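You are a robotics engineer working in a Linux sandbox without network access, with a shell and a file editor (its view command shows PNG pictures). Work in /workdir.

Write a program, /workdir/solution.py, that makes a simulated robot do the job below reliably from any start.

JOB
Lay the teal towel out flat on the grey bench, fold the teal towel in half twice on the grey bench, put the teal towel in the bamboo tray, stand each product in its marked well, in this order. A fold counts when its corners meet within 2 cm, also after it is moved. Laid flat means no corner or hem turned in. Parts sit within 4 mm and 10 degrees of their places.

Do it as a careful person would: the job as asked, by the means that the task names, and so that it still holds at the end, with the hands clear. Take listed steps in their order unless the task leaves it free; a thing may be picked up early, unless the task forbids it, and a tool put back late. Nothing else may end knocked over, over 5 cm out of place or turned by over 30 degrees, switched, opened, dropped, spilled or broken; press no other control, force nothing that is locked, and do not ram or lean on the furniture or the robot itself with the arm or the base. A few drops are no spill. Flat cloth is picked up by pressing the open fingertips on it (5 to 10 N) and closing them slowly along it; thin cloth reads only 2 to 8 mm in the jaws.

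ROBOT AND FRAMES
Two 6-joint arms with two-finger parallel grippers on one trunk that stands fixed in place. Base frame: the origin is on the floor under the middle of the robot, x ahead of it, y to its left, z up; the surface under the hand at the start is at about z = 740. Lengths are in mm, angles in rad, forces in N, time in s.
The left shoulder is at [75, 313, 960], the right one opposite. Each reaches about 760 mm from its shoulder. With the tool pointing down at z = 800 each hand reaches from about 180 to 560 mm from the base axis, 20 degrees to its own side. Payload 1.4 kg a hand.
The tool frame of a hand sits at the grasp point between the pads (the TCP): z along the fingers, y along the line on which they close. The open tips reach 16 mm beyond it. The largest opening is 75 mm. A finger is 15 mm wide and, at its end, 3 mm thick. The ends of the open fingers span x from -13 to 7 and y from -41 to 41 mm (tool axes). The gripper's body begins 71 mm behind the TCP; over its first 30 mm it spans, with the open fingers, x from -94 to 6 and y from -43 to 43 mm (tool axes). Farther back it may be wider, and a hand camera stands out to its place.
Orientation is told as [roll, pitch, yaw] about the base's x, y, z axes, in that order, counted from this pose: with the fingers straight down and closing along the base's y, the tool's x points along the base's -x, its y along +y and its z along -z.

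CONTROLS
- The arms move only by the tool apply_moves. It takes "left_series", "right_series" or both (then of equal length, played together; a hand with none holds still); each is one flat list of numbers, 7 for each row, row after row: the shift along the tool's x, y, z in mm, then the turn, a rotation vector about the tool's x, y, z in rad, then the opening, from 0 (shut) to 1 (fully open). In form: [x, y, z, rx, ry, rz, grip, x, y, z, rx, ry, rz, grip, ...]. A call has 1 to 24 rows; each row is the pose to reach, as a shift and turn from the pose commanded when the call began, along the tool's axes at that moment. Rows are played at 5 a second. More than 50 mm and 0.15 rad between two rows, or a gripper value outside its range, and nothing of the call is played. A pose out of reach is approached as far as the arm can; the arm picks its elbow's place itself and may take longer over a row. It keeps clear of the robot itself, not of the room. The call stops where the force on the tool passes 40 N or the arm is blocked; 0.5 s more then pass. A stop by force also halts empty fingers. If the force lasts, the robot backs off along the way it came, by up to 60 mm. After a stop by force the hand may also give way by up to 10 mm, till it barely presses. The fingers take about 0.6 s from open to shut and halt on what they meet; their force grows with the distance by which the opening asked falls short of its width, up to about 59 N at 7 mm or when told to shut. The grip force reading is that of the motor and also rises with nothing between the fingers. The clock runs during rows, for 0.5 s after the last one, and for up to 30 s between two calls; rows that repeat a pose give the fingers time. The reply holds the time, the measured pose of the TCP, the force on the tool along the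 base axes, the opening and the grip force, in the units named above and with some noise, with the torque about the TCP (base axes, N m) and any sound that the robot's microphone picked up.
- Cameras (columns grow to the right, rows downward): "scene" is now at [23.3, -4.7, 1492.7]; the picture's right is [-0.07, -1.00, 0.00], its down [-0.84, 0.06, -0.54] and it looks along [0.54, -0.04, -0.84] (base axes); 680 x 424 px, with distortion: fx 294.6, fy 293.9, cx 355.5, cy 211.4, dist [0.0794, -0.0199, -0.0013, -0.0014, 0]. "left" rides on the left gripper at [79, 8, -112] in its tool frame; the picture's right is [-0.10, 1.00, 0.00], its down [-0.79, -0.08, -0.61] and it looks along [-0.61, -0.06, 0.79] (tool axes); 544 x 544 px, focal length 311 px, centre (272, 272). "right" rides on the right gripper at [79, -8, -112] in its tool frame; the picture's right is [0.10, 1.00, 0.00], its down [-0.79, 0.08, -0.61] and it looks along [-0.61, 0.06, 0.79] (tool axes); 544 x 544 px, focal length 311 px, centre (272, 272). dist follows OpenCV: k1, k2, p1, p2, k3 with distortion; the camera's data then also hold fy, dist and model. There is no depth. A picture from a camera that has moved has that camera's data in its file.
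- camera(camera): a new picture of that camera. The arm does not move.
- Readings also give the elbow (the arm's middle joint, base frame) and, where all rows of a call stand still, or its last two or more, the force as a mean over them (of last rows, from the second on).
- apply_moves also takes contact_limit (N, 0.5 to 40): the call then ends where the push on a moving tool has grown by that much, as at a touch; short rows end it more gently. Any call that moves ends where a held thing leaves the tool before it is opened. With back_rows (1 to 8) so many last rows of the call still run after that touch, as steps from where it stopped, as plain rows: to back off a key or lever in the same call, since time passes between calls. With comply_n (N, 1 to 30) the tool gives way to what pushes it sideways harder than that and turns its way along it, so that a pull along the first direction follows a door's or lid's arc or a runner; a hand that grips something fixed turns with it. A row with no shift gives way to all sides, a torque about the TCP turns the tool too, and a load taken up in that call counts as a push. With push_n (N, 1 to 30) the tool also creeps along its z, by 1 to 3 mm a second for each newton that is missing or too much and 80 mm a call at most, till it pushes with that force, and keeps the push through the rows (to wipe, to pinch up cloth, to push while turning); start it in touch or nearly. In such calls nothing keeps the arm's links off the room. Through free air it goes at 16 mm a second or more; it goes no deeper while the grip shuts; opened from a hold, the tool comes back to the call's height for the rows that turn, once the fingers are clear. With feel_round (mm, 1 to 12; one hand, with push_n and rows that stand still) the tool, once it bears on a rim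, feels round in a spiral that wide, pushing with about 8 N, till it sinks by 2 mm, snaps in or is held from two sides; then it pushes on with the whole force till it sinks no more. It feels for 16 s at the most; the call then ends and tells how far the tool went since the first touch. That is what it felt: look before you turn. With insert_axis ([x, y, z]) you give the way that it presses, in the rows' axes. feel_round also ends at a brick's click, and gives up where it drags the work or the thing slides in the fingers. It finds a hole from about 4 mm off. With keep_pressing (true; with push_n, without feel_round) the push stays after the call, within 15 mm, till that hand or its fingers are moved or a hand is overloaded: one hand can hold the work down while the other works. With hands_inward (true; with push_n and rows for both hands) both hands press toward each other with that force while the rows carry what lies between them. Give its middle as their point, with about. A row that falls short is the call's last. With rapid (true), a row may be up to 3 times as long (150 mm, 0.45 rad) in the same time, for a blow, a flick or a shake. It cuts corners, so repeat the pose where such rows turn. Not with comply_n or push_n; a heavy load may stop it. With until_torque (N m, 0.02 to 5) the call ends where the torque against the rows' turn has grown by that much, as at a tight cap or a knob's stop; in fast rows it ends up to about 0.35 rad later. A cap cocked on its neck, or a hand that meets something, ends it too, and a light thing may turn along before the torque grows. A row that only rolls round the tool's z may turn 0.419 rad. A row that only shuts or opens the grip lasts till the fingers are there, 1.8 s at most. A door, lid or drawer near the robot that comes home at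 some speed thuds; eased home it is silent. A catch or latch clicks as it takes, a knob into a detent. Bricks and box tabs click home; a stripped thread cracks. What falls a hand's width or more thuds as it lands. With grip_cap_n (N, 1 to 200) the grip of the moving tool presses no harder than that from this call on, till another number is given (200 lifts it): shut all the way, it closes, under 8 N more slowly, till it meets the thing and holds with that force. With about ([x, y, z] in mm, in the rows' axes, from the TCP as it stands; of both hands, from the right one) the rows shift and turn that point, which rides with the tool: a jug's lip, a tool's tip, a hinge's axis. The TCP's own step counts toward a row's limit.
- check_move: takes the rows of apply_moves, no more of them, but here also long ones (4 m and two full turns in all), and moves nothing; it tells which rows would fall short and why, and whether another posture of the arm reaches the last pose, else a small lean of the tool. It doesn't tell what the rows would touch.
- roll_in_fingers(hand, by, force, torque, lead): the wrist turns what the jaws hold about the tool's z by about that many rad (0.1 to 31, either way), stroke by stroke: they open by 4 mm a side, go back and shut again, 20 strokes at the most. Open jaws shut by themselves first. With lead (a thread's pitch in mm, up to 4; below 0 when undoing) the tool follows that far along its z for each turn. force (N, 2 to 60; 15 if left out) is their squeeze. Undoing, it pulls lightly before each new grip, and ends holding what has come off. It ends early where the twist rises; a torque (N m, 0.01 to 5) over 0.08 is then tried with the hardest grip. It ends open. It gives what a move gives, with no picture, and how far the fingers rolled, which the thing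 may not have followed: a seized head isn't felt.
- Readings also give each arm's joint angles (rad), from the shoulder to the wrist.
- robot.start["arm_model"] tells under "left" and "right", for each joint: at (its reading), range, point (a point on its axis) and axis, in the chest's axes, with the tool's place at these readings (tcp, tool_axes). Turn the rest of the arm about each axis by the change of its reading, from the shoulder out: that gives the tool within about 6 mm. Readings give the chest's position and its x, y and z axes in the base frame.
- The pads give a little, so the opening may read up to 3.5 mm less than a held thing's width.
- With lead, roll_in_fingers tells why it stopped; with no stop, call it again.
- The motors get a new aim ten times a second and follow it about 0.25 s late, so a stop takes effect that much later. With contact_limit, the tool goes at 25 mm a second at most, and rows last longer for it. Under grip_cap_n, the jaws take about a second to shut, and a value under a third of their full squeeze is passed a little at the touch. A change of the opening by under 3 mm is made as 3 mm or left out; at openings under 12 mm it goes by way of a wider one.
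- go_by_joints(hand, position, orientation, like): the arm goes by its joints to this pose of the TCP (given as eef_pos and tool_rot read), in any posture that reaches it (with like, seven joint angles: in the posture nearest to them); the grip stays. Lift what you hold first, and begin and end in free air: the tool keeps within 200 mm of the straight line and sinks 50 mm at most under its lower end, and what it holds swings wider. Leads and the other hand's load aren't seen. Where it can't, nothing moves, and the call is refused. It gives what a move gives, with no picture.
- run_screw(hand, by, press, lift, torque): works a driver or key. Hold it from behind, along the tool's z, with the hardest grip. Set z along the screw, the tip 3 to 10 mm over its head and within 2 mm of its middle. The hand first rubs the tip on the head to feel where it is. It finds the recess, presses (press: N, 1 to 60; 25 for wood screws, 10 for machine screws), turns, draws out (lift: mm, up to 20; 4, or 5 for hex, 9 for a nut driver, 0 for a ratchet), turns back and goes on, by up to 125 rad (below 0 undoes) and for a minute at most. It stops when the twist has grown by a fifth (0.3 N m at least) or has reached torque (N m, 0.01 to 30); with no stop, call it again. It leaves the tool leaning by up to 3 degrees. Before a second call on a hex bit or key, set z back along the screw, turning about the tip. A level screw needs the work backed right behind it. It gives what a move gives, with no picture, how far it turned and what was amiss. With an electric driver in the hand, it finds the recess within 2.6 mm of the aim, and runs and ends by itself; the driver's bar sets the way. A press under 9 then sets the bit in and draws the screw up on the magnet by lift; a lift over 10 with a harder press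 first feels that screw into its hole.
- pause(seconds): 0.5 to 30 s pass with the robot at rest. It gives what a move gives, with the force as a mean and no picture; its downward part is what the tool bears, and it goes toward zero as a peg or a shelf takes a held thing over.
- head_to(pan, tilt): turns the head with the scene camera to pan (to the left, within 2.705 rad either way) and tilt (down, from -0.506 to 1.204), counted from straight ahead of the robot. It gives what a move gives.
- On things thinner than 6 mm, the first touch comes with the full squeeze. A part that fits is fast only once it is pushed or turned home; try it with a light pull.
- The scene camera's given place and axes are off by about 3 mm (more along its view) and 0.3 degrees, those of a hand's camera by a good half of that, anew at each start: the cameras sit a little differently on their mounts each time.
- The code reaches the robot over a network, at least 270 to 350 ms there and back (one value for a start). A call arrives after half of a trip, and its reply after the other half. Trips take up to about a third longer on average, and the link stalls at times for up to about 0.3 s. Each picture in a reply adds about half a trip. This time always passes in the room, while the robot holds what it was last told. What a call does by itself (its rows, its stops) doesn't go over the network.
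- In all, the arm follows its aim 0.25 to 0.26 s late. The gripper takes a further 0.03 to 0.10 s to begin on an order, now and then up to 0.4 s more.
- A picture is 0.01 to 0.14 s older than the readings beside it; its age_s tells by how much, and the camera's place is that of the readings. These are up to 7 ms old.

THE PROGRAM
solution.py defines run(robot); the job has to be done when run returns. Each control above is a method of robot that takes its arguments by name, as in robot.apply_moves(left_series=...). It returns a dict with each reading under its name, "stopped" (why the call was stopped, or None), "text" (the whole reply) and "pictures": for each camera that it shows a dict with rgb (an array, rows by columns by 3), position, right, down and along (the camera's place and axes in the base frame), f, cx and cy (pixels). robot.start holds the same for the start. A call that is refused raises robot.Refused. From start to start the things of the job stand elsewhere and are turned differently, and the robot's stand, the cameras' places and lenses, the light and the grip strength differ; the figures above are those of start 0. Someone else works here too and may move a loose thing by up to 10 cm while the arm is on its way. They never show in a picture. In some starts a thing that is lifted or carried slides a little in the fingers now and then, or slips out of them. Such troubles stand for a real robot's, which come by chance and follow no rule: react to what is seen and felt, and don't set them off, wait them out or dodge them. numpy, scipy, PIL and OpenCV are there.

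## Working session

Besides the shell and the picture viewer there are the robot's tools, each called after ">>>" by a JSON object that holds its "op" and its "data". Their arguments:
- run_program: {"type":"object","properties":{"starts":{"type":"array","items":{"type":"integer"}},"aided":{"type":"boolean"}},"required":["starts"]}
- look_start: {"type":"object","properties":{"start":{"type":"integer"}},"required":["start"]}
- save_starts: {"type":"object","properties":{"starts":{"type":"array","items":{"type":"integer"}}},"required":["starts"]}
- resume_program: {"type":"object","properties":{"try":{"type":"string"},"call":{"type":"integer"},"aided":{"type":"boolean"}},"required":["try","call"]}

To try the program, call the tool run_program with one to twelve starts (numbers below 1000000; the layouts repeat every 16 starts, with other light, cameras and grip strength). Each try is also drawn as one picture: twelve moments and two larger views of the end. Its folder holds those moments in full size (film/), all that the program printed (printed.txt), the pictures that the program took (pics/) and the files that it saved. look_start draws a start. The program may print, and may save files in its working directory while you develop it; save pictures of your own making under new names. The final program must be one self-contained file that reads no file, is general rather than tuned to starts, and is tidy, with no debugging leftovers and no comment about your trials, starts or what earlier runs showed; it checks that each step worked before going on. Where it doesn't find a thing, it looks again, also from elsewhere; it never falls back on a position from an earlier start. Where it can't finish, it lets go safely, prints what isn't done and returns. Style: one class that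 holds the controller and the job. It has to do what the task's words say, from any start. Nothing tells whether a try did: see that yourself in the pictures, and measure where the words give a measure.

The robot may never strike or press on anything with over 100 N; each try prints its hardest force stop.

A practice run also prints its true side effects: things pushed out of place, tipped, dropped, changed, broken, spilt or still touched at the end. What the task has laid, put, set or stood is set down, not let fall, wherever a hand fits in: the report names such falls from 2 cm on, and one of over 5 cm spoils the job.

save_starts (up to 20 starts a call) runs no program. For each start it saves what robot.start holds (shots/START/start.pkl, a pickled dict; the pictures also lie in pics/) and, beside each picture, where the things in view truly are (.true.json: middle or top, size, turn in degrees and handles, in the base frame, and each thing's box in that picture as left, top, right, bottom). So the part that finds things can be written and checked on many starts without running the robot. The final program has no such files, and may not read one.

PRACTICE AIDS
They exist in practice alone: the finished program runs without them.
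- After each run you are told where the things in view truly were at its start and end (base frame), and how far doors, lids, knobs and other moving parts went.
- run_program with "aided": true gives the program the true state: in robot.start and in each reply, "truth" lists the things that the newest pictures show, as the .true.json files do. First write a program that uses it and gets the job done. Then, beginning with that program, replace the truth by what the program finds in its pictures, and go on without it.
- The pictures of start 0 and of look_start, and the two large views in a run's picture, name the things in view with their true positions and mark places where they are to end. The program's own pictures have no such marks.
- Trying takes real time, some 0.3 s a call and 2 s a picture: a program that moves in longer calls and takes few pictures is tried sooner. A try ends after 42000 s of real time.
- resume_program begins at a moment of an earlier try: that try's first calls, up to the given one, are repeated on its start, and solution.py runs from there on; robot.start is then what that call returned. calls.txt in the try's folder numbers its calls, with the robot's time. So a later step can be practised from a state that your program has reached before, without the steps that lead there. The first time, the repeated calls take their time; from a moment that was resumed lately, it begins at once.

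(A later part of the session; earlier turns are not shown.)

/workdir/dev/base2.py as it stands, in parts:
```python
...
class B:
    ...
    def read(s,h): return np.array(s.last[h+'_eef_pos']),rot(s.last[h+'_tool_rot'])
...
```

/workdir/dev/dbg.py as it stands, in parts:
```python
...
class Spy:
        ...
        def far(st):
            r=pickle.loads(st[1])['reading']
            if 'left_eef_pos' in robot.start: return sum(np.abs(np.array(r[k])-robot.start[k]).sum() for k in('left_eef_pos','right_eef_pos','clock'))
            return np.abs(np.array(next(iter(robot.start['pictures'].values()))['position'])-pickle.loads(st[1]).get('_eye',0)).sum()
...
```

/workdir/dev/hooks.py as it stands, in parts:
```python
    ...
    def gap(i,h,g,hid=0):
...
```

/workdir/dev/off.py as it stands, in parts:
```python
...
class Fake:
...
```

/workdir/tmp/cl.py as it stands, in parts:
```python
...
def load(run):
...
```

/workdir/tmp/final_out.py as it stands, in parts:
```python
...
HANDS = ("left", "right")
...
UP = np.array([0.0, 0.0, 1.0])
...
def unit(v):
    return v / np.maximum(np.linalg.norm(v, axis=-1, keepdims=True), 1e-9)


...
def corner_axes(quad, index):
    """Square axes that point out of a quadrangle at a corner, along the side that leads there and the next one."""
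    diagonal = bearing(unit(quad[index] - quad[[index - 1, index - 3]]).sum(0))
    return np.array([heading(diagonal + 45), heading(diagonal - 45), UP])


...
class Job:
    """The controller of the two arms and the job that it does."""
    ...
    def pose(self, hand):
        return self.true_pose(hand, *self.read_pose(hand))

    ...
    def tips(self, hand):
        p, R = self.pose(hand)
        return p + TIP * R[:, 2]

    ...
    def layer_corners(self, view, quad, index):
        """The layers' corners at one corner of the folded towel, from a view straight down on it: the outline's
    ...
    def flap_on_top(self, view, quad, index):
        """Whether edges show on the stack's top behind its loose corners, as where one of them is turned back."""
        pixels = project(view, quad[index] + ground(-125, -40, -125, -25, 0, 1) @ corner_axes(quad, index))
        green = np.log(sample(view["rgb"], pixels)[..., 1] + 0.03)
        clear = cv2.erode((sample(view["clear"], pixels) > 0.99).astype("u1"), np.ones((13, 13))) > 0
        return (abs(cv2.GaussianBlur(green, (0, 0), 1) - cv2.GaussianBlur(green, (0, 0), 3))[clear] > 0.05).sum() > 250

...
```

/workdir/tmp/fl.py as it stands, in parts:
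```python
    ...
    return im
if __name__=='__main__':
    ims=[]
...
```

```bash
cd /workdir && cat dev/off.py && cat src/b_arm.py
```

```text
"offline access to logged pictures"
import pickle,sys,glob,time,os
import numpy as np
np.set_printoptions(suppress=True,linewidth=200,precision=2)
exec(''.join(open(f).read() for f in sorted(glob.glob('/workdir/src/*.py'))))
class Fake:
    def __init__(s,st): s.start=st
    def camera(s,camera): return s.nxt
def views_of(run,job=None):
    st,log=pickle.load(open(f'/workdir/runs/{run}/log.pkl','rb')); f=Fake(st); j=job or Job(f if 'left_eef_pos' in st else Fake(next(q[2] for q in log if 'left_eef_pos' in q[2]))); j.robot=f; V=[]; T={}
    for i,(n,k,r,*_) in enumerate(log):
        if 'left_eef_pos' in r: j.reading=r
        if n=='camera':
            f.nxt=r; v=j.look(k['camera']); v['n']=i+1; v['truth']={t['name']:t for t in r.get('truth',[])}; V.append(v); T.update(v['truth'])
    return j,V,T
def show(v,k=1):
    im=(v['rgb'][...,::-1]*190).clip(0,255).astype('u1')
    return cv2.resize(im,None,fx=k,fy=k,interpolation=cv2.INTER_CUBIC) if k!=1 else im.copy()
def sheet(ims,W=4,f='/workdir/tmp/a.png',S=None):
    if S: ims=[cv2.resize(i,(S,S*i.shape[0]//i.shape[1]),interpolation=cv2.INTER_AREA) for i in ims]
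    h=max(i.shape[0] for i in ims); w=max(i.shape[1] for i in ims)
    ims=[cv2.copyMakeBorder(i,0,h-i.shape[0],0,w-i.shape[1],0) for i in ims]
    while len(ims)%W: ims.append(ims[0]*0)
    cv2.imwrite(f,np.vstack([np.hstack(ims[i:i+W]) for i in range(0,len(ims),W)]))

class Unfinished(Exception):
    """A step of the job can't be completed."""


class Job:
    """The controller of the two arms and the job that it does."""

    def __init__(self, robot):
        self.robot = robot
        self.reading = robot.start
        self.errors = {hand: np.zeros(10) for hand in HANDS}  # of the joints' readings, see arm_joints
        self.mounts = {camera: np.zeros(6) for camera in HANDS + ("scene",)}
        self.sent = {hand: self.read_pose(hand) for hand in HANDS}  # the commanded poses, in the readings' terms
        self.opening = {hand: OPEN for hand in HANDS}
        self.things = {}    # name: (x, y, yaw)
        self.products = {}  # name: middle and axis, as last seen
        self.stood = set()  # the products that are in their wells
        self.head = robot.start["head pan, tilt"]
        self.taken_at = None  # where the left hand can set down the product that it holds
        self.trails = 0     # how often the towel has been trailed over the bench
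        self.hung_far = False  # whether the hem by which the towel last hung lies on the far side
        self.lane = 0.0     # y of the middle of the free strip of bench in front of the robot

    # -------------------------------------------------------------- poses

    def read_pose(self, hand):
        angles = self.reading[hand + "_tool_rot"]
        return np.array(self.reading[hand + "_eef_pos"]), Rotation.from_euler("xyz", angles).as_matrix() @ TOOL_DOWN

    def true_pose(self, hand, p, R):
        """Where the tool truly is when it reads as (p, R)."""
        pivots, axes, shares, _ = arm_joints(hand, p, R)
        for pivot, twist in zip(pivots[::-1], turn(axes * (shares @ self.errors[hand])[:, None])[::-1]):
            p, R = pivot + twist @ (p - pivot), twist @ R
        return p, R

    def as_read(self, hand, p, R):
        """How the tool reads when it truly is at (p, R)."""
        read_p, read_R = p, R
        for _ in range(4):
            true_p, true_R = self.true_pose(hand, read_p, read_R)
            read_p, read_R = read_p + p - true_p, turn(rotvec(R @ true_R.T @ read_R))
        return read_p, read_R

    def pose(self, hand):
        return self.true_pose(hand, *self.read_pose(hand))

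    def aim(self, hand, shift=(0, 0, 0)):
        """The commanded pose, shifted."""
        p, R = self.true_pose(hand, *self.sent[hand])
        return p + shift, R

    def tips(self, hand):
        p, R = self.pose(hand)
        return p + TIP * R[:, 2]

    def gap(self, hand):
        return self.reading[hand + "_finger_gap"]

    def room(self, hand, p, R):
        """How well a pose keeps clear of the joint limits, the robot's deck and the bench; below zero it doesn't."""
        balls, radii = BALLS[:, :3] @ R.T + p, BALLS[:, 3]
        deck = np.maximum(balls[:, 0] - DECK[0], balls[:, 2] - DECK[1]) - radii
        return min(arm_joints(hand, *self.as_read(hand, p, R))[3], deck.min() / 2, (balls[:, 2] - radii - BENCH).min())

    def apart(self, poses):
        """How far the wrists keep from each other with the hands at these poses, or else where they are."""
        a, b = (wrist_balls(hand, *self.as_read(hand, *poses.get(hand, self.aim(hand)))) for hand in HANDS)
        return (np.linalg.norm(a[:, None, :3] - b[:, :3], axis=2) - a[:, 3:] - b[:, 3]).min()

    def eased(self, hand, tips, R):
        """The pose with the fingertips at tips and, of the orientations near R that have room, the nearest."""
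        out = bearing(np.asarray(tips) - arm_base(hand))
        best = (-np.inf, None)
        for twist, lean in sorted(product((0, 6, -6, 12, -12, 20, -20), (0, 7, -7, 14, -14, 21, 28, 36, 45)),
                                  key=np.linalg.norm):
            pose = by_tips(tips, leaning(turn(np.radians(twist) * UP) @ R, out, lean))
            room = self.room(hand, *pose)
            if room > 3:
                return pose
            best = max(best, (room, pose), key=lambda option: option[0])
        return best[1]

    def station(self, spots):
        """Poses for the hands' (fingertips, orientation): eased, and leaning inwards if the wrists would meet."""
        for lean in range(0, 36, 5):
            middle = np.mean([tips for tips, _ in spots.values()], 0)
            poses = {hand: self.eased(hand, tips, leaning(R, bearing(middle - tips), lean))
                     for hand, (tips, R) in spots.items()}
            if len(poses) == 1 or self.apart(poses) > 35:
                break
        return poses

    # -------------------------------------------------------------- moving

    def play(self, rows, **options):
        """Play each hand's rows of (position, rotation, opening in mm). Tells whether they all ran."""
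        for first in range(0, len(next(iter(rows.values()))), 24):
            series = {}
            for hand, own in rows.items():
                origin, frame = self.sent[hand]
                numbers = series[hand + "_series"] = []
                for p, R, self.opening[hand] in own[first:first + 24]:
                    p, R = self.sent[hand] = self.as_read(hand, p, R)
                    numbers += np.r_[(p - origin) @ frame, rotvec(frame.T @ R), self.opening[hand] / OPEN].tolist()
            self.reading = self.robot.apply_moves(**series, **options)
            ran = not self.reading["stopped"] and "out of reach" not in self.reading["text"]
            if not ran or "push_n" in options:
                self.sent.update({hand: self.read_pose(hand) for hand in rows})
            if not ran:
                return False
        return True

    def move(self, paths, step=40, opening=None, rest=1, **options):
        """Move the hands together, each through its list of poses, in rows of at most step mm."""
        rows = {hand: [self.aim(hand)] for hand in paths}
        for poses in zip(*paths.values()):
            legs = {hand: (*rows[hand][-1], p - rows[hand][-1][0], rotvec(R @ rows[hand][-1][1].T))
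                    for hand, (p, R) in zip(paths, poses)}
            count = 1 + int(max(max(np.linalg.norm(shift) / step, np.linalg.norm(twist) / 0.13)
                                for _, _, shift, twist in legs.values()))
            for hand, (p, R, shift, twist) in legs.items():
                rows[hand] += [(p + shift * i / count, turn(twist * i / count) @ R) for i in range(1, count + 1)]
        return self.play({hand: [(*pose, self.opening[hand] if opening is None else opening)
                                 for pose in own[1:] + own[-1:] * rest] for hand, own in rows.items()}, **options)

    def shift(self, hands, by, **options):
        return self.move({hand: [self.aim(hand, by)] for hand in hands}, **options)

    def carry(self, stations, **options):
        """Move through stations, each the (fingertips, orientation) of every hand that moves."""
        poses = [self.station(spots) for spots in stations]
        return self.move({hand: [pose[hand] for pose in poses] for hand in poses[0]}, **options)

    def travel(self, poses, **options):
        """Take the hands to these poses by a way that passes over everything on the bench. Where the arms are
        stopped, they back away from the robot and from each other and try again."""
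        for _ in range(3):
            stations = [{} for _ in range(6)]
            for hand, (p, R) in poses.items():
                start, start_R = self.aim(hand)
                start, end = start + TIP * start_R[:, 2], p + TIP * R[:, 2]
                middle_R = halfway(start_R, R)
                if np.linalg.norm(rotvec(R @ start_R.T)) > 2:  # the short way round may pass the wrist's stop
                    middle_R = facing(bearing((start + end) / 2 - arm_base(hand)), 20)
                turns = start_R, halfway(start_R, middle_R), middle_R, halfway(middle_R, R), R
                for station, tips, own_R in zip(stations, np.linspace(start, end, 5), turns):
                    station[hand] = at_height(tips, max(tips[2], SAFE - TIP)), own_R
                stations[-1][hand] = end, R
            self.carry(stations, **options)
            off = max(np.linalg.norm(self.tips(hand) - tips) for hand, (tips, _) in stations[-1].items())
            if 12 < off < 35:
                self.sent.update({hand: self.read_pose(hand) for hand in poses})
                self.carry(stations[-1:], **options)
            if off < 35:
                return True
            for hand in poses:
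                ahead = np.clip(310 - self.pose(hand)[0][0], -20, 35)
                self.shift([hand], (ahead, 35 * SIDE[hand], 20), step=15)
        return False

    def park(self, hands=HANDS):
        """Move the hands out of the scene camera's view of the bench."""
        places = {hand: np.array([260, 470 * SIDE[hand], 960]) for hand in hands}
        poses = {hand: (p, facing()) for hand, p in places.items() if np.linalg.norm(self.pose(hand)[0] - p) > 20}
        if poses:
            self.travel(poses, step=46)
```

```bash
cd /workdir && cat > tmp/pg2.py <<'EOF'
"single-layer take_edge pinches from logs"
exec(open('/workdir/dev/off.py').read())
R=[]
for d in sorted(glob.glob('/workdir/runs/09[5-9]*/log.pkl')+glob.glob('/workdir/runs/10*/log.pkl')):
    st,log=pickle.load(open(d,'rb'))
    try: f=Fake(st if 'left_eef_pos' in st else next(q[2] for q in log if 'left_eef_pos' in q[2]))
    except StopIteration: continue
    j=Job(f); c=None; P={}
    for n,k,r,state,where,i in log:
        if 'left_eef_pos' in r: j.reading=r
        t=next((t for t in r.get('truth',[]) if t['name']=='teal towel'),None)
        if t and n=='camera': c=np.array(t['own_corners'])
        w='/'.join(where)
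        if n!='apply_moves' or 'take_edge' not in w or c is None: continue
        j.errors,j.mounts,j.things,_=pickle.loads(state)
        for h in HANDS:
            if h+'_series' not in k: continue
            if where[0]=='press' or 'press' in where[:3]:
                Rm=j.pose(h)[1]; P[h]=dict(tips=j.tips(h),R=Rm,c=c,op=j.gap(h),F=r[h+'_contact_force'][2],key=(d.split('/')[-2],i,h))
            elif 'pinch' in where and h in P: P[h].update(t2=j.tips(h),R2=j.pose(h)[1],kind=[x for x in where if x in('fold','redrape','put_in_tray')])
            elif 'rise' in where and h in P and 't2' in P[h]:
                p=P.pop(h); p['gap']=j.gap(h); R.append(p)
pickle.dump(R,open('/workdir/tmp/pg.pkl','wb')); print(len(R))
EOF
time python3 tmp/pg2.py
```

```text
354
real	0m3.452s
user	0m1.788s
sys	0m1.660s
```

```bash
cd /workdir && cat > tmp/pg3.py <<'EOF'
exec(open('/workdir/dev/off.py').read())
R=pickle.load(open('/workdir/tmp/pg.pkl','rb')); T=[]
for p in R:
    if p['op']>50: continue
    Rm=p['R']; y=Rm[:,1]*np.sign(Rm[2,1]); along=unit(y*(1,1,0)); across=np.cross(UP,along); across*=-np.sign(across@Rm[:,0])
    c=p['c'][np.linalg.norm(p['c'][:,:2]-p['tips'][:2],axis=1).argmin()]
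    tilt=np.degrees(np.arcsin(Rm[:,2]@across)); roll=np.degrees(np.arcsin(y[2])); y2=p['R2'][:,1]*np.sign(Rm[2,1]); roll2=np.degrees(np.arcsin(y2[2]))
    T.append([p['gap'],p['op'],(p['tips']-c)@along,(p['tips']-c)@across,tilt,roll,roll2,p['F'],p['tips'][2],p['t2'][2],(p['t2']-p['tips'])@along,c[2],p['kind']==['fold']])
T=np.array(T); ok=T[:,0]>1.5; N='gap op back across tilt roll roll2 F z z2 moved cz fold'.split()
print(len(T),ok.mean())
f=T[:,1]<43.5
for k in range(2,12):
    q=np.percentile(T[f,k],[0,10,30,50,70,90,100]); q[-1]+=1
    print(N[k].ljust(7),q.round(0),[round(ok[f&(T[:,k]>=a)&(T[:,k]<b)].mean(),2) for a,b in zip(q,q[1:])])
print(N); print(T[f&~ok].round(0)); print(T[~f].round(0))
EOF
python3 tmp/pg3.py | sed 's/np.float64//g'
```

```text
278 0.7769784172661871
back    [-125.    1.   15.   18.   20.   25.   59.] [(0.88), (0.91), (0.85), (0.85), (0.85), (0.92)]
across  [-52.  12.  17.  19.  22.  28.  48.] [(0.88), (0.89), (0.91), (0.85), (0.85), (0.83)]
tilt    [-15.  -0.   0.   5.  10.  25.  44.] [(0.83), (0.98), (0.8), (0.83), (0.85), (0.96)]
roll    [ 2.  4.  4.  5.  5.  5. 24.] [(0.96), (0.98), (0.98), (0.93), (0.76), (0.46)]
roll2   [-0.  2.  2.  3.  3.  6. 24.] [(0.96), (0.91), (0.96), (0.96), (0.63), (0.83)]
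F       [ 1.  3.  4.  5.  6. 12. 30.] [(0.95), (0.96), (0.98), (0.9), (0.67), (0.76)]
z       [738. 740. 742. 744. 745. 749. 763.] [(1.0), (0.93), (0.91), (0.78), (0.87), (0.71)]
z2      [739. 741. 742. 743. 745. 748. 760.] [(0.83), (0.91), (0.8), (0.89), (0.87), (0.92)]
moved   [-6.  3.  7.  8. 10. 17. 26.] [(0.79), (0.87), (0.96), (0.96), (0.76), (0.83)]
cz      [743. 743. 743. 743. 744. 750. 790.] [(nan), (nan), (nan), (0.92), (0.76), (0.84)]
['gap', 'op', 'back', 'across', 'tilt', 'roll', 'roll2', 'F', 'z', 'z2', 'moved', 'cz', 'fold']
[[  0.  42.  18.  19.   9.   6.   3.  29. 746. 744.   4. 744.   0.]
 [  0.  42.  11.  28.  10.   5.   5.  11. 743. 741.  13. 744.   0.]
 [  0.  42.  24.  13.  20.   5.   3.   4. 742. 740.   7. 746.   1.]
 [  0.  42.  22.  19.   5.   5.   3.  24. 744. 742.   7. 749.   0.]
 [  0.  42. -14.  27.  43.   3.   7.   8. 755. 754.  -5. 747.   0.]
 [  0.  42.   9.  26. -15.   5.   3.   6. 745. 743.   5. 743.   0.]
 [  0.  42.   5.  28. -15.   5.   3.   5. 745. 743.   4. 743.   0.]
 [  1.  42.  15.  25.  10.   6.   5.   8. 748. 747.  14. 743.   0.]
 [  0.  42.  23.  16.  20.  10.  11.   1. 754. 746.  20. 744.   0.]
 [  0.  42.  19.  -4.  -1.   5.   1.   5. 745. 745.   1. 743.   0.]
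 [  1.  42.  17.  20.   9.   5.   3.  11. 744. 742.  11. 752.   0.]
 [  0.  42.  20.  20.  15.  23.  23.   4. 752. 746.  19. 743.   0.]
 [  1.  42.  21.  13.  -1.   5.   2.   5. 741. 740.   1. 743.   1.]
 [  0.  42.  18.  31.   5.   5.   5.  12. 745. 742.  11. 746.   0.]
 [  0.  42.  21.  17.   5.   5.   5.   9. 747. 746.  17. 744.   0.]
 [  0.  42.  32.   3.   5.   5.   4.  12. 742. 740.  10. 789.   0.]
 [  0.  42.  -9.  25.  21.  11.  14.   6. 756. 750.  -6. 743.   0.]
 [  0.  42.  19.  17.   0.   5.   2.   5. 743. 742.   4. 743.   1.]
 [  0.  41.   1. -27.   5.   5.   5.   9. 745. 743.  13. 761.   0.]
 [  0.  42.  15.  19.   5.   5.   5.  11. 744. 743.  14. 745.   0.]
 [  0.  42.  19.  36.   5.   6.   5.   9. 744. 742.  17. 743.   0.]
 [  0.  42.  17.  18.   5.   5.   5.  12. 745. 743.  14. 744.   0.]
 [  0.  42.  22.  22.  10.   6.   2.   5. 746. 744.  -1. 743.   1.]
 [  0.  42.  18.  19.  10.   5.   5.  11. 744. 743.  15. 744.   0.]
 [  0.  42.  18.  23.  15.   4.   2.  13. 762. 745.   6. 743.   1.]
 [  0.  42.  21.  22.   5.   6.   5.   9. 744. 742.  15. 746.   0.]
 [  0.  42.  15.  18.   4.   7.   5.   8. 750. 747.   7. 749.   0.]
 [  0.  42.  14.  22.  10.   6.   5.  19. 749. 747.   9. 750.   0.]
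 [  1.  42.  16.  14.  11.   5.   5.  12. 745. 743.  16. 743.   0.]
 [  0.  42.  26.  15.   5.   5.   4.  10. 745. 744.  15. 745.   0.]]
[[  0.  45.  16.  21.  10.   8.   9.  30. 747. 745.  21. 744.   0.]
 [  0.  48.  18.  21.  10.  11.  14.  31. 749. 745.  30. 744.   0.]
 [  4.  45.  12.  29.  10.   9.   9.  14. 743. 741.  19. 745.   0.]
 [  0.  44.  29.  15.  30.   7.   4.   6. 744. 741.   4. 743.   1.]
 [  0.  48.  25.  18.  36.  10.   8.   5. 747. 742.  11. 744.   1.]
 [  0.  45.  21.  17.   5.   8.   7.  34. 743. 741.  15. 747.   0.]
 [  0.  48.  23.  18.   9.  11.  11.   4. 749. 745.  19. 748.   0.]
 [  4.  45.  17.  32.  44.   0.  -3.   7. 754. 753.   6. 750.   0.]
 [  2.  45.  11.  18. -15.   8.   7.   5. 744. 743.  12. 743.   0.]
 [  4.  44.  10.  20. -15.   8.   7.   7. 744. 743.  11. 743.   0.]
 [  0.  44.  22.  19.  16.  12.   9.   7. 746. 742.   3. 743.   0.]
 [  0.  48.  25.  21.  22.  15.  11.   8. 748. 743.   3. 743.   0.]
 [  4.  45.  17.  -1.   4.   8.   4.   9. 745. 744.   0. 743.   0.]
 [  0.  45.  25.  16.  15.  32.  33.   3. 760. 750.  23. 743.   0.]
 [  0.  48.  32.  16.  16.  35.  36.   1. 762. 757.  23. 743.   0.]
 [  5.  45.  15.  30.   9.   8.   8.   9. 747. 745.  16. 745.   0.]
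 [  0.  45.  23.  18.  10.   8.   8.   9. 749. 746.  17. 743.   0.]
 [  0.  48.  27.  19.  10.  12.  11.   8. 751. 746.  18. 743.   0.]
 [  5.  45.  16.  25.   5.   8.   8.   6. 745. 741.  16. 768.   0.]
 [  0.  45. -13.  24.  30.   7.  10.   7. 757. 753.  -4. 743.   0.]
 [  0.  48. -36.  22.  27.  12.  15.   8. 759. 752.  -6. 743.   0.]
 [  0.  45.  23.  13.  15.   8.   3.   7. 745. 743.  -2. 743.   1.]
 [  1.  48.  23.  17.  36.  10.   6.   7. 749. 746.   0. 743.   1.]
 [  0.  44.   9. -26.  10.   8.   8.   9. 747. 744.  17. 761.   0.]
 [  0.  45.  19.  19.  10.   9.   8.   6. 747. 743.  16. 745.   0.]
 [  0.  48.  11. -22.   5.  11.  11.   6. 749. 743.  20. 757.   0.]
 [  0.  48.  22.  20.   5.  11.  11.   9. 748. 744.  19. 745.   0.]
 [  0.  45.  23.  38.  10.   9.  10.  13. 745. 742.  25. 743.   0.]
 [  4.  45.  20.  22.  10.   7.   8.  10. 744. 742.  21. 745.   0.]
 [  4.  48.  28.  40.  11.  13.  14.   8. 748. 748.  23. 745.   0.]
 [  1.  45.  25.  23.  20.   8.   4.   7. 749. 745.  -5. 743.   1.]
 [  4.  45.  17.  20.  11.   8.   9.   8. 744. 743.  24. 744.   0.]
 [  0.  45.  23.  24.  21.   8.   4.   6. 748. 745.  -4. 743.   1.]
 [  0.  48.  23.  22.  26.  11.   7.   7. 750. 745.  -0. 743.   1.]
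 [  0.  45.  22.  18.  10.   9.   9.   8. 746. 743.  16. 744.   0.]
 [  1.  48.  23.  18.  10.  12.  12.  11. 747. 743.  20. 744.   0.]
 [  0.  45.  16.  16.   8.   9.   9.   7. 752. 748.  17. 749.   0.]
 [  0.  48.  16.  24.  10.  11.  11.   6. 754. 749.  18. 750.   0.]
 [  0.  45.  12.  21.  10.   8.   8.   8. 751. 748.  19. 749.   0.]
 [  0.  48.  17.  20.   9.  11.  12.   5. 754. 749.  20. 749.   0.]
 [ 31.  45. -18.  17.  -6.  18.  18.   4. 753. 752.  -8. 743.   0.]
 [ 31.  45.  17.  23.  11.   7.   7.   1. 750. 748.   2. 743.   0.]
 [ 24.  48. -13.  10. -13.  16.  17.   9. 752. 745.  -6. 743.   0.]
 [ 24.  47.  17.  24.  11.  10.   9.   8. 747. 745.   2. 743.   0.]
 [  0.  45.  25.  14.  10.   8.   8.   8. 747. 744.  19. 744.   0.]
 [  1.  48.  24.  17.  10.  11.  11.   9. 749. 745.  20. 745.   0.]]/workdir/tmp/pg3.py:14: RuntimeWarning: Mean of empty slice.
  print(N[k].ljust(7),q.round(0),[round(ok[f&(T[:,k]>=a)&(T[:,k]<b)].mean(),2) for a,b in zip(q,q[1:])])
numpy/_core/_methods.py:144: RuntimeWarning: invalid value encountered in scalar divide
  ret = ret.dtype.type(ret / rcount)
```

```bash
cd /workdir && cat > tmp/sr.py <<'EOF'
exec(open('/workdir/dev/off.py').read())
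P=pickle.load(open('/workdir/tmp/stacks.pkl','rb'))
j=Job.__new__(Job); out=[]
for v in P:
    if v['kind']=='f1': continue
    v['rgb']=v['rgb'].astype('f4')/170; v['clear']=v['clear'].astype('f4')
    q=v['quad']; cs=j.layer_corners(v,q,3)
    if cs is None: continue
    out.append(dict(kind=v['kind'],key=v['key'],quad=q,cs=cs,c=v['c'],outline=v['outline'],stroked=v['stroked'],flap=j.flap_on_top(v,q,3),eye=v['scene_eye'],things=v['things']))
    del v['rgb'],v['clear']
pickle.dump(out,open('/workdir/tmp/sr.pkl','wb'))
EOF
time python3 tmp/sr.py; cat > tmp/sr2.py <<'EOF'
exec(open('/workdir/dev/off.py').read())
P=pickle.load(open('/workdir/tmp/sr.pkl','rb')); X=[];Y=[];K=[]
for v in P:
    if v['kind']!='f2' or v['flap']: continue
    q=v['quad']; ax=corner_axes(q,3); out=unit(q[3]-q[2]); k=int(abs(ax[1]@out)>abs(ax[0]@out)); ax=ax[[k,1-k]]
    c=(v['c']-v['c'][3])@ax.T; cs=(v['cs']-v['cs'][-1])@ax.T; true=np.linalg.norm(c[:,None]-c,axis=2).max(); m=0.84*np.linalg.norm(cs[:,None]-cs,axis=2).max()
    if true>45: continue
    o=(v['outline']-q[3])@ax.T
    near=o[o[:,0]>o[:,0].max()-55]; far=o[o[:,0]<o[:,0].min()+45]; left=o[o[:,1]>o[:,1].max()-55]; right=o[o[:,1]<o[:,1].min()+45]
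    W,Wf,L,Lr=np.ptp(near[:,1]),np.ptp(far[:,1]),np.ptp(left[:,0]),np.ptp(right[:,0])
    X.append([W,Wf,L,Lr,np.linalg.norm(q[3]-q[0]),np.linalg.norm(q[3]-q[2]),*cs.max(0),*cs.min(0),m,v['stroked']]); Y.append([*(c.max(0)-c[0]),*(-c[0]),true,*c.max(0)]); K.append(v['key'])
X=np.array(X);Y=np.array(Y); N='W Wf L Lr w l ma ml na nl m st'.split()
def fit(y,cols,name):
    A=np.c_[X[:,[N.index(c) for c in cols.split()]],np.ones(len(X))]; s=np.linalg.lstsq(A,y,rcond=None)[0]; r=y-A@s; print(name,cols,s,'sd',y.std().round(1),'->',r.std().round(1),'max',abs(r).max().round(0)); return A@s
if __name__=='__main__':
    print(len(X))
    for cols in ('W','w','W Wf','W ml','W Wf ml','W Wf ml st','w ml'): fit(Y[:,1],cols,'maxlat-A'); 
    for cols in ('W ml','W Wf ml','w ml'): fit(Y[:,3],cols,'Dlat-A')
    for cols in ('L','l','L ma','l ma','l m','L Lr ma','L Lr ma st','L ma ml W st'): fit(Y[:,0],cols,'maxal-A')
    for cols in ('L ma','l ma','L Lr ma'): fit(Y[:,2],cols,'Dal-A')
    fit(Y[:,5],'ma','vis al'); fit(Y[:,6],'ml','vis lat')
EOF
python3 tmp/sr2.py
```

```text
90
maxlat-A W [   0.95 -148.38] sd 5.7 -> 3.7 max 9.0
maxlat-A w [  0.45 -62.51] sd 5.7 -> 5.1 max 17.0
maxlat-A W Wf [  1.14  -0.74 -63.89] sd 5.7 -> 3.2 max 10.0
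maxlat-A W ml [   0.96   -0.04 -150.11] sd 5.7 -> 3.7 max 9.0
maxlat-A W Wf ml [  1.18  -0.77  -0.08 -63.31] sd 5.7 -> 3.2 max 9.0
maxlat-A W Wf ml st [   1.11   -0.39   -0.03    3.11 -114.48] sd 5.7 -> 3.0 max 7.0
maxlat-A w ml [  0.46  -0.02 -63.5 ] sd 5.7 -> 5.1 max 17.0
Dlat-A W ml [   0.93   -0.72 -144.77] sd 8.1 -> 5.1 max 26.0
Dlat-A W Wf ml [  1.16  -0.8   -0.76 -54.37] sd 8.1 -> 4.8 max 25.0
Dlat-A w ml [  0.5   -0.71 -69.64] sd 8.1 -> 6.0 max 25.0
maxal-A L [   0.83 -127.29] sd 5.7 -> 4.4 max 13.0
maxal-A l [  0.6  -85.19] sd 5.7 -> 4.9 max 23.0
maxal-A L ma [   1.04   -0.31 -157.71] sd 5.7 -> 3.8 max 12.0
maxal-A l ma [   0.75   -0.25 -103.86] sd 5.7 -> 4.5 max 24.0
maxal-A l m [  0.65  -0.16 -89.88] sd 5.7 -> 4.8 max 24.0
maxal-A L Lr ma [   1.05   -0.02   -0.32 -156.11] sd 5.7 -> 3.8 max 13.0
maxal-A L Lr ma st [   1.04    0.14   -0.25    4.12 -182.97] sd 5.7 -> 3.3 max 9.0
maxal-A L ma ml W st [   1.09   -0.26    0.04   -0.14    3.86 -147.05] sd 5.7 -> 3.3 max 10.0
Dal-A L ma [   1.03   -1.09 -157.43] sd 9.8 -> 5.8 max 40.0
Dal-A l ma [  0.71  -1.03 -98.85] sd 9.8 -> 6.4 max 40.0
Dal-A L Lr ma [   0.95    0.18   -1.07 -172.53] sd 9.8 -> 5.8 max 39.0
vis al ma [0.78 1.07] sd 7.3 -> 4.1 max 34.0
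vis lat ml [ 0.68 -0.56] sd 5.9 -> 2.8 max 20.0
real	0m2.699s
user	0m2.322s
sys	0m0.619s
```

```bash
cd /workdir && cat > tmp/sr3.py <<'EOF'
__name__='x'
exec(open('/workdir/tmp/sr2.py').read())
D={v['key']:v for v in P}
def rel(v):
    q=v['quad']; ax=corner_axes(q,3); out=unit(q[3]-q[2]); k=int(abs(ax[1]@out)>abs(ax[0]@out)); ax=ax[[k,1-k]]
    return (v['c']-v['c'][0])@ax.T
for i,k in enumerate(K):
    v=D[k]
    if v['stroked'] and K[i-1][0]==k[0] and not D[K[i-1]]['stroked'] and k[1]-K[i-1][1]<25:
        a,b=rel(D[K[i-1]]),rel(v); print(k[0][:3],k[0][9:].rjust(3),a[1:].round().astype(int).tolist(),'%d'%Y[i-1,4],'d',(b-a)[1:].round().astype(int).tolist(),'%d'%Y[i,4],'W %d %d m %d %d'%(X[i-1,0]-X[i-1,1],X[i,0]-X[i,1],X[i-1,10],X[i,10]))
EOF
python3 tmp/sr3.py; for d in src_bak*; do echo $d; grep -A1 "way = \[at_height(middle + ahead" $d/e_cloth.py | tail -1; done; ls runs/100_start*/ | head -20
```

```text
085 200 [[11, 1], [13, -3], [-29, -6]] 42 d [[1, -1], [2, 0], [36, 2]] 15 W 0 -2 m 37 10
085 201 [[9, -7], [-3, -4], [-14, -15]] 24 d [[1, 1], [2, 6], [9, 12]] 16 W 0 0 m 23 14
085 206 [[10, -3], [9, -5], [-8, -14]] 21 d [[0, -2], [2, 0], [7, 11]] 11 W -1 -1 m 23 13
085 206 [[7, 3], [8, -3], [-17, 10]] 28 d [[0, -1], [8, 0], [9, -3]] 26 W 4 3 m 25 26
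085 207 [[15, -4], [14, -9], [-2, -17]] 20 d [[-1, -2], [1, 0], [10, 5]] 17 W 2 6 m 23 14
085 207 [[12, -7], [-8, 4], [-21, 5]] 35 d [[1, -1], [2, 2], [6, 3]] 32 W 0 4 m 34 30
085 209 [[11, -6], [2, 5], [-6, 7]] 21 d [[0, -1], [2, -3], [-2, 2]] 24 W 8 10 m 23 24
085 209 [[17, -5], [9, -2], [-2, -1]] 19 d [[-1, -1], [3, 2], [2, 2]] 17 W 0 0 m 19 17
086 211 [[10, -2], [18, 8], [6, -2]] 19 d [[-1, -1], [0, -1], [-2, 9]] 19 W 6 7 m 14 14
086 212 [[7, -1], [11, 6], [-2, 8]] 13 d [[-1, 0], [0, 0], [-1, 5]] 16 W 5 10 m 14 17
086 213 [[5, -11], [-5, 3], [-15, 3]] 23 d [[1, -1], [3, 3], [3, 5]] 26 W 3 6 m 22 23
086 215 [[9, 2], [4, -4], [-18, 1]] 27 d [[-1, -1], [8, 2], [6, 7]] 26 W 0 5 m 26 24
086 216 [[10, -2], [13, 5], [2, 3]] 13 d [[1, -1], [2, -1], [1, -2]] 15 W 2 2 m 13 14
086 216 [[10, -1], [18, 2], [0, -5]] 19 d [[0, 1], [0, 1], [3, 4]] 18 W 2 1 m 20 18
086 218 [[9, 3], [11, 6], [3, -7]] 15 d [[1, -1], [6, 4], [16, 13]] 20 W 3 6 m 14 6
086 220 [[9, -4], [18, 2], [4, -2]] 18 d [[-1, 0], [5, 0], [9, 8]] 23 W 1 9 m 15 11
086 221 [[5, -5], [12, 1], [-1, 0]] 13 d [[1, 0], [1, 1], [1, 2]] 13 W 1 4 m 14 13
096 223 [[7, -4], [11, -10], [-7, -12]] 18 d [[1, 1], [2, 1], [13, 4]] 15 W 2 3 m 19 13
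096 225 [[2, 3], [16, -4], [-2, -10]] 18 d [[0, -1], [3, -1], [6, 2]] 19 W 5 3 m 21 17
096 226 [[9, -8], [21, 2], [-4, -9]] 27 d [[0, 1], [0, 0], [4, 11]] 21 W 4 4 m 28 20
096 229 [[9, 0], [21, 1], [8, -8]] 21 d [[0, 0], [2, 2], [8, 7]] 23 W 1 0 m 19 9
096 231 [[4, 0], [17, -16], [-5, -3]] 25 d [[0, -1], [11, 1], [17, 10]] 32 W 1 6 m 22 24
096 233 [[11, -4], [16, -13], [5, -22]] 22 d [[-1, 2], [2, 5], [1, 4]] 20 W 9 7 m 21 18
104 237 [[4, 2], [-8, 17], [-6, -1]] 19 d [[0, -1], [31, 0], [12, 6]] 28 W 18 13 m 21 22
104 240 [[3, 7], [13, 0], [-2, -8]] 16 d [[-1, -2], [1, 2], [4, 9]] 14 W 2 0 m 18 13
104 241 [[6, -7], [-8, 3], [-17, 7]] 26 d [[1, 0], [2, 1], [4, 3]] 26 W 7 8 m 26 27
104 242 [[9, -4], [12, -3], [-22, -6]] 35 d [[1, 0], [0, 1], [19, 6]] 16 W 2 5 m 1 16
107 256 [[3, 3], [1, 9], [-18, 14]] 24 d [[0, -1], [1, -2], [-1, 5]] 27 W 10 13 m 24 28
107 257 [[6, 5], [8, 14], [-7, 0]] 20 d [[-1, 0], [0, 5], [10, 7]] 20 W 9 12 m 21 14
107 259 [[6, 2], [14, 20], [2, -4]] 27 d [[0, -1], [6, 0], [16, 14]] 28 W 13 9 m 27 11
107 261 [[1, 2], [14, -6], [-4, -1]] 18 d [[-1, 0], [-1, 3], [-1, 3]] 19 W 2 1 m 18 19
107 263 [[1, 2], [-6, -4], [-30, 0]] 31 d [[1, -1], [8, 2], [10, 15]] 28 W 2 8 m 32 23
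107 265 [[8, -4], [-1, -13], [-7, -14]] 18 d [[1, -1], [3, 8], [4, 9]] 12 W 0 1 m 17 11
107 267 [[2, 3], [21, 1], [0, 8]] 21 d [[1, -1], [2, 0], [10, 5]] 23 W 1 3 m 21 20
107 271 [[8, 5], [14, 11], [1, 2]] 17 d [[0, -1], [3, 6], [11, 10]] 23 W 7 9 m 18 10
src_bak_0155
src_bak_060
src_bak_061
src_bak_103
               for ahead, aside, z in ((0, 36, 30), (5, 38, 13), (76, 56, 13), (100, 62, 30))]
src_bak_106
               for ahead, aside, z in ((0, 36, 30), (5, 38, 13), (76, 56, 13), (100, 62, 30))]
src_bak_63
src_bak_64
               for ahead, aside, z in ((0, 36, 60), (0, 36, 30), (5, 38, 13), (76, 56, 13), (100, 62, 30))]
src_bak_67
               for ahead, aside, z in ((0, 36, 60), (0, 36, 30), (5, 38, 13), (76, 56, 13), (100, 62, 30))]
src_bak_69
               for ahead, aside, z in ((0, 36, 60), (0, 36, 30), (5, 38, 13), (76, 56, 13), (100, 62, 30))]
src_bak_71
               for ahead, aside, z in ((0, 36, 60), (0, 36, 30), (5, 38, 13), (76, 56, 13), (100, 62, 30))]
src_bak_76
               for ahead, aside, z in ((0, 36, 60), (0, 36, 30), (5, 38, 13), (76, 56, 13), (100, 62, 30))]
src_bak_77
               for ahead, aside, z in ((0, 36, 60), (0, 36, 30), (5, 38, 13), (76, 56, 13), (100, 62, 30))]
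src_bak_83
               for ahead, aside, z in ((0, 36, 60), (0, 36, 30), (5, 38, 13), (76, 56, 13), (100, 62, 30))]
src_bak_84
               for ahead, aside, z in ((0, 36, 30), (5, 38, 13), (76, 56, 13), (100, 62, 30))]
src_bak_85
               for ahead, aside, z in ((0, 36, 30), (5, 38, 13), (76, 56, 13), (100, 62, 30))]
src_bak_90
               for ahead, aside, z in ((0, 36, 30), (5, 38, 13), (76, 56, 13), (100, 62, 30))]
src_bak_95
               for ahead, aside, z in ((0, 36, 30), (5, 38, 13), (76, 56, 13), (100, 62, 30))]
calls.txt
film
film.png
log.pkl
log.tmp
out.txt
pics
printed.txt
solution.py
states.pkl
```

```bash
cd /workdir && sed -e "s/v\['kind'\]!='f2'/v['kind']!='tray'/" -e "s/out=unit(q\[3\]-q\[2\])/out=unit(q[3]-q[2])/" tmp/sr2.py > tmp/sr2t.py && python3 tmp/sr2t.py; cat > tmp/sr4.py <<'EOF'
import sys
__name__='x'
exec(open('/workdir/tmp/sr2%s.py'%sys.argv[1]).read())
for i in np.argsort(Y[:,4]):
    if Y[i,4]>14 and X[i,10]<21: print(K[i][0][:3],K[i][0][9:].rjust(3),K[i][1],'true %d m %d'%(Y[i,4],X[i,10]),'hid',Y[i,:2].round(),'W Wf L Lr l',X[i,[0,1,2,3,5]].round(),'ma ml',X[i,6:8].round(),int(X[i,11]))
EOF
python3 tmp/sr4.py ''; echo; python3 tmp/sr4.py t
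```

```text
54
maxlat-A W [  0.48 -75.23] sd 6.3 -> 5.1 max 12.0
maxlat-A w [  0.42 -59.79] sd 6.3 -> 5.4 max 17.0
maxlat-A W Wf [  1.04  -0.73 -51.46] sd 6.3 -> 4.4 max 10.0
maxlat-A W ml [  0.49   0.29 -78.17] sd 6.3 -> 5.1 max 11.0
maxlat-A W Wf ml [  1.06  -0.76   0.36 -54.26] sd 6.3 -> 4.2 max 10.0
maxlat-A W Wf ml st [  1.04  -0.71   0.31   2.38 -58.29] sd 6.3 -> 4.1 max 9.0
maxlat-A w ml [  0.41   0.09 -59.52] sd 6.3 -> 5.4 max 17.0
Dlat-A W ml [  0.61  -0.31 -97.51] sd 6.8 -> 4.8 max 10.0
Dlat-A W Wf ml [  1.16  -0.73  -0.25 -74.51] sd 6.8 -> 4.0 max 9.0
Dlat-A w ml [  0.52  -0.56 -75.05] sd 6.8 -> 5.4 max 17.0
maxal-A L [  0.67 -99.46] sd 7.4 -> 5.3 max 15.0
maxal-A l [  0.56 -74.37] sd 7.4 -> 5.3 max 15.0
maxal-A L ma [   0.8    -0.37 -115.04] sd 7.4 -> 4.9 max 12.0
maxal-A l ma [  0.7   -0.43 -89.29] sd 7.4 -> 4.9 max 12.0
maxal-A l m [  0.67  -0.47 -85.3 ] sd 7.4 -> 5.0 max 15.0
maxal-A L Lr ma [   0.8     0.     -0.37 -115.22] sd 7.4 -> 4.9 max 12.0
maxal-A L Lr ma st [  0.72  -0.05  -0.31   4.62 -96.53] sd 7.4 -> 4.4 max 10.0
maxal-A L ma ml W st [   0.79   -0.29    0.23    0.28    4.21 -164.25] sd 7.4 -> 3.9 max 8.0
Dal-A L ma [   0.82   -1.25 -118.67] sd 9.1 -> 5.5 max 15.0
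Dal-A l ma [  0.72  -1.32 -93.55] sd 9.1 -> 5.4 max 15.0
Dal-A L Lr ma [   0.8     0.03   -1.23 -120.41] sd 9.1 -> 5.5 max 15.0
vis al ma [0.87 0.28] sd 5.4 -> 1.7 max 6.0
vis lat ml [ 0.62 -0.87] sd 2.7 -> 1.9 max 8.0
107 256 305 true 14 m 14 hid [6. 3.] W Wf L Lr l [159. 157. 165. 159. 159.] ma ml [17.  6.] 0
104 240 127 true 14 m 13 hid [14.  5.] W Wf L Lr l [156. 155. 169. 164. 163.] ma ml [16. 10.] 1
104 238 121 true 14 m 16 hid [6. 1.] W Wf L Lr l [161. 159. 164. 155. 158.] ma ml [16. 13.] 0
107 258 98 true 14 m 13 hid [6. 0.] W Wf L Lr l [157. 157. 163. 160. 158.] ma ml [16.  8.] 0
086 216 172 true 15 m 14 hid [15.  3.] W Wf L Lr l [158. 155. 166. 160. 163.] ma ml [17.  6.] 1
086 218 118 true 15 m 14 hid [11.  6.] W Wf L Lr l [161. 158. 173. 162. 163.] ma ml [12. 13.] 0
086 211 245 true 15 m 9 hid [10.  9.] W Wf L Lr l [166. 158. 165. 161. 157.] ma ml [10.  6.] 0
085 200 284 true 15 m 10 hid [15.  0.] W Wf L Lr l [157. 159. 169. 158. 163.] ma ml [12.  8.] 1
096 223 133 true 15 m 13 hid [13.  0.] W Wf L Lr l [159. 156. 164. 154. 159.] ma ml [10. 14.] 1
104 242 186 true 16 m 16 hid [13.  0.] W Wf L Lr l [157. 152. 168. 157. 164.] ma ml [19.  4.] 1
086 212 110 true 16 m 17 hid [11. 13.] W Wf L Lr l [166. 155. 166. 164. 161.] ma ml [17.  1.] 1
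104 240 118 true 16 m 18 hid [13.  7.] W Wf L Lr l [159. 157. 171. 164. 165.] ma ml [19. 17.] 0
085 201 173 true 16 m 14 hid [11.  2.] W Wf L Lr l [154. 154. 165. 157. 161.] ma ml [17.  8.] 1
096 227 225 true 17 m 13 hid [17.  1.] W Wf L Lr l [161. 161. 171. 163. 162.] ma ml [15.  3.] 0
104 236 206 true 17 m 15 hid [8. 2.] W Wf L Lr l [161. 162. 167. 159. 160.] ma ml [19.  0.] 0
085 207 127 true 17 m 14 hid [15.  0.] W Wf L Lr l [161. 155. 168. 156. 164.] ma ml [10. 18.] 1
085 209 233 true 17 m 17 hid [16.  1.] W Wf L Lr l [157. 156. 168. 156. 160.] ma ml [19.  0.] 1
107 271 114 true 17 m 18 hid [14. 11.] W Wf L Lr l [167. 159. 172. 165. 164.] ma ml [18. 14.] 0
081 184 99 true 18 m 17 hid [11.  3.] W Wf L Lr l [164. 160. 171. 163. 159.] ma ml [21. 10.] 0
086 220 98 true 18 m 15 hid [18.  2.] W Wf L Lr l [159. 157. 175. 167. 166.] ma ml [17.  6.] 0
107 265 327 true 18 m 17 hid [8. 0.] W Wf L Lr l [162. 162. 168. 163. 157.] ma ml [18. 16.] 0
096 223 124 true 18 m 19 hid [11.  0.] W Wf L Lr l [162. 159. 166. 155. 159.] ma ml [23. 16.] 0
086 216 344 true 18 m 18 hid [18.  4.] W Wf L Lr l [157. 156. 171. 162. 167.] ma ml [19. 12.] 1
096 230 150 true 18 m 18 hid [7. 0.] W Wf L Lr l [160. 158. 166. 158. 155.] ma ml [21. 12.] 0
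104 239 119 true 18 m 14 hid [14. 12.] W Wf L Lr l [168. 160. 169. 162. 163.] ma ml [15. 12.] 0
107 261 125 true 18 m 18 hid [14.  2.] W Wf L Lr l [158. 156. 171. 160. 165.] ma ml [22.  7.] 0
086 211 119 true 19 m 14 hid [18.  8.] W Wf L Lr l [164. 157. 171. 161. 164.] ma ml [15. 11.] 0
086 216 335 true 19 m 20 hid [18.  2.] W Wf L Lr l [161. 159. 171. 163. 167.] ma ml [21. 14.] 0
086 211 128 true 19 m 14 hid [18.  7.] W Wf L Lr l [159. 151. 171. 164. 166.] ma ml [17.  4.] 1
096 225 120 true 19 m 17 hid [19.  2.] W Wf L Lr l [162. 158. 169. 158. 164.] ma ml [18. 14.] 1
104 247 98 true 19 m 16 hid [9. 0.] W Wf L Lr l [157. 159. 165. 159. 156.] ma ml [18.  5.] 0
096 228 99 true 19 m 17 hid [17.  9.] W Wf L Lr l [164. 159. 174. 166. 163.] ma ml [12. 18.] 0
085 209 223 true 19 m 19 hid [17.  0.] W Wf L Lr l [160. 159. 173. 158. 167.] ma ml [23.  0.] 0
107 261 134 true 19 m 19 hid [14.  2.] W Wf L Lr l [157. 156. 169. 155. 164.] ma ml [22.  0.] 1
096 233 273 true 20 m 18 hid [18.  0.] W Wf L Lr l [161. 153. 170. 159. 160.] ma ml [12. 21.] 1
086 218 127 true 20 m 6 hid [19. 10.] W Wf L Lr l [159. 152. 163. 163. 158.] ma ml [1. 8.] 1
107 257 128 true 20 m 14 hid [ 8. 19.] W Wf L Lr l [169. 157. 163. 165. 158.] ma ml [ 9. 15.] 1
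096 224 112 true 20 m 16 hid [20.  1.] W Wf L Lr l [160. 160. 176. 163. 168.] ma ml [17.  2.] 0
096 232 118 true 20 m 13 hid [20.  2.] W Wf L Lr l [164. 158. 173. 166. 167.] ma ml [16. 13.] 0
096 229 125 true 21 m 19 hid [21.  1.] W Wf L Lr l [161. 159. 174. 165. 167.] ma ml [17. 17.] 0
096 226 265 true 21 m 20 hid [21.  2.] W Wf L Lr l [160. 156. 176. 165. 170.] ma ml [24.  1.] 1
096 222 98 true 21 m 17 hid [6. 0.] W Wf L Lr l [160. 158. 167. 162. 158.] ma ml [21.  6.] 0
086 220 107 true 23 m 11 hid [23.  6.] W Wf L Lr l [162. 152. 167. 161. 162.] ma ml [9. 1.] 1
107 267 220 true 23 m 20 hid [23. 13.] W Wf L Lr l [162. 159. 174. 162. 169.] ma ml [19.  2.] 1
096 229 134 true 23 m 9 hid [23.  3.] W Wf L Lr l [156. 156. 170. 161. 166.] ma ml [9. 9.] 1
107 271 123 true 23 m 10 hid [17. 17.] W Wf L Lr l [165. 155. 167. 164. 164.] ma ml [ 9. 11.] 1
107 259 108 true 28 m 11 hid [20. 20.] W Wf L Lr l [171. 161. 164. 163. 155.] ma ml [ 4. 14.] 1
104 242 177 true 35 m 1 hid [12.  0.] W Wf L Lr l [160. 158. 169. 160. 164.] ma ml [0. 0.] 0

104 247 126 true 15 m 13 hid [6. 1.] W Wf L Lr l [166. 159. 166. 153. 155.] ma ml [16.  6.] 0
096 225 148 true 15 m 13 hid [14.  1.] W Wf L Lr l [160. 153. 167. 157. 157.] ma ml [12. 11.] 1
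085 206 165 true 15 m 14 hid [9. 2.] W Wf L Lr l [164. 154. 167. 164. 157.] ma ml [17.  4.] 1
085 206 169 true 15 m 18 hid [9. 2.] W Wf L Lr l [164. 153. 167. 163. 158.] ma ml [14.  1.] 1
107 256 364 true 16 m 16 hid [2. 5.] W Wf L Lr l [176. 170. 159. 156. 147.] ma ml [18.  5.] 0
104 243 161 true 16 m 19 hid [8. 2.] W Wf L Lr l [172. 170. 166. 153. 154.] ma ml [21. 12.] 0
104 239 154 true 16 m 6 hid [ 6. 15.] W Wf L Lr l [171. 157. 158. 149. 149.] ma ml [8. 3.] 0
085 209 260 true 17 m 17 hid [8. 3.] W Wf L Lr l [167. 154. 165. 157. 157.] ma ml [15.  4.] 1
085 209 256 true 17 m 13 hid [8. 3.] W Wf L Lr l [167. 154. 165. 157. 158.] ma ml [16.  2.] 1
104 235 128 true 18 m 13 hid [0. 6.] W Wf L Lr l [171. 161. 156. 155. 133.] ma ml [12.  4.] 0
104 236 234 true 18 m 14 hid [3. 5.] W Wf L Lr l [181. 166. 151. 151. 142.] ma ml [17.  3.] 0
096 229 162 true 18 m 8 hid [18.  8.] W Wf L Lr l [180. 170. 151. 153. 138.] ma ml [3. 9.] 1
096 224 140 true 18 m 18 hid [18.  0.] W Wf L Lr l [168. 160. 172. 153. 161.] ma ml [17.  7.] 0
104 242 214 true 18 m 18 hid [11.  5.] W Wf L Lr l [167. 158. 164. 154. 160.] ma ml [23.  3.] 1
096 227 253 true 19 m 16 hid [14.  7.] W Wf L Lr l [177. 167. 169. 158. 156.] ma ml [19.  5.] 0
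107 257 175 true 19 m 10 hid [ 8. 18.] W Wf L Lr l [171. 160. 156. 156. 148.] ma ml [10.  9.] 1
104 240 163 true 19 m 19 hid [11.  5.] W Wf L Lr l [168. 165. 167. 155. 158.] ma ml [22.  8.] 1
085 201 196 true 19 m 15 hid [7. 5.] W Wf L Lr l [165. 161. 165. 158. 151.] ma ml [18.  9.] 1
085 201 200 true 19 m 11 hid [7. 5.] W Wf L Lr l [165. 160. 165. 157. 150.] ma ml [13.  0.] 1
107 257 162 true 19 m 12 hid [ 9. 17.] W Wf L Lr l [171. 159. 161. 160. 152.] ma ml [14.  8.] 1
086 212 135 true 20 m 16 hid [19. 11.] W Wf L Lr l [167. 155. 171. 164. 161.] ma ml [18.  4.] 1
081 184 122 true 20 m 18 hid [13.  4.] W Wf L Lr l [158. 151. 172. 166. 161.] ma ml [20.  2.] 0
096 223 161 true 20 m 14 hid [20.  0.] W Wf L Lr l [160. 151. 167. 156. 163.] ma ml [18.  2.] 1
104 240 155 true 20 m 20 hid [16.  5.] W Wf L Lr l [167. 167. 170. 155. 163.] ma ml [24.  6.] 1
104 239 147 true 21 m 18 hid [12. 18.] W Wf L Lr l [170. 155. 172. 163. 163.] ma ml [21.  7.] 0
096 228 127 true 21 m 11 hid [19. 10.] W Wf L Lr l [166. 158. 167. 162. 157.] ma ml [ 9. 12.] 0
096 222 126 true 21 m 18 hid [10.  0.] W Wf L Lr l [163. 154. 167. 161. 159.] ma ml [22.  3.] 0
085 207 152 true 21 m 13 hid [21.  0.] W Wf L Lr l [154. 151. 171. 163. 163.] ma ml [15.  7.] 1
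085 207 156 true 21 m 13 hid [21.  0.] W Wf L Lr l [155. 151. 171. 163. 163.] ma ml [14.  3.] 1
107 256 339 true 22 m 20 hid [8. 4.] W Wf L Lr l [174. 170. 168. 153. 159.] ma ml [24.  2.] 0
107 271 181 true 28 m 9 hid [21. 20.] W Wf L Lr l [178. 160. 158. 150. 151.] ma ml [ 8. 10.] 1
086 211 268 true 30 m 19 hid [ 7. 16.] W Wf L Lr l [178. 168. 163. 153. 153.] ma ml [23.  0.] 0
086 220 139 true 30 m 13 hid [28. 12.] W Wf L Lr l [180. 170. 174. 165. 161.] ma ml [16.  2.] 1
086 218 150 true 32 m 6 hid [28. 17.] W Wf L Lr l [168. 157. 181. 180. 172.] ma ml [4. 7.] 1
107 259 142 true 33 m 10 hid [24. 23.] W Wf L Lr l [184. 169. 165. 159. 151.] ma ml [8. 9.] 1
107 271 168 true 34 m 15 hid [29. 20.] W Wf L Lr l [173. 157. 174. 168. 166.] ma ml [16. 11.] 1
```

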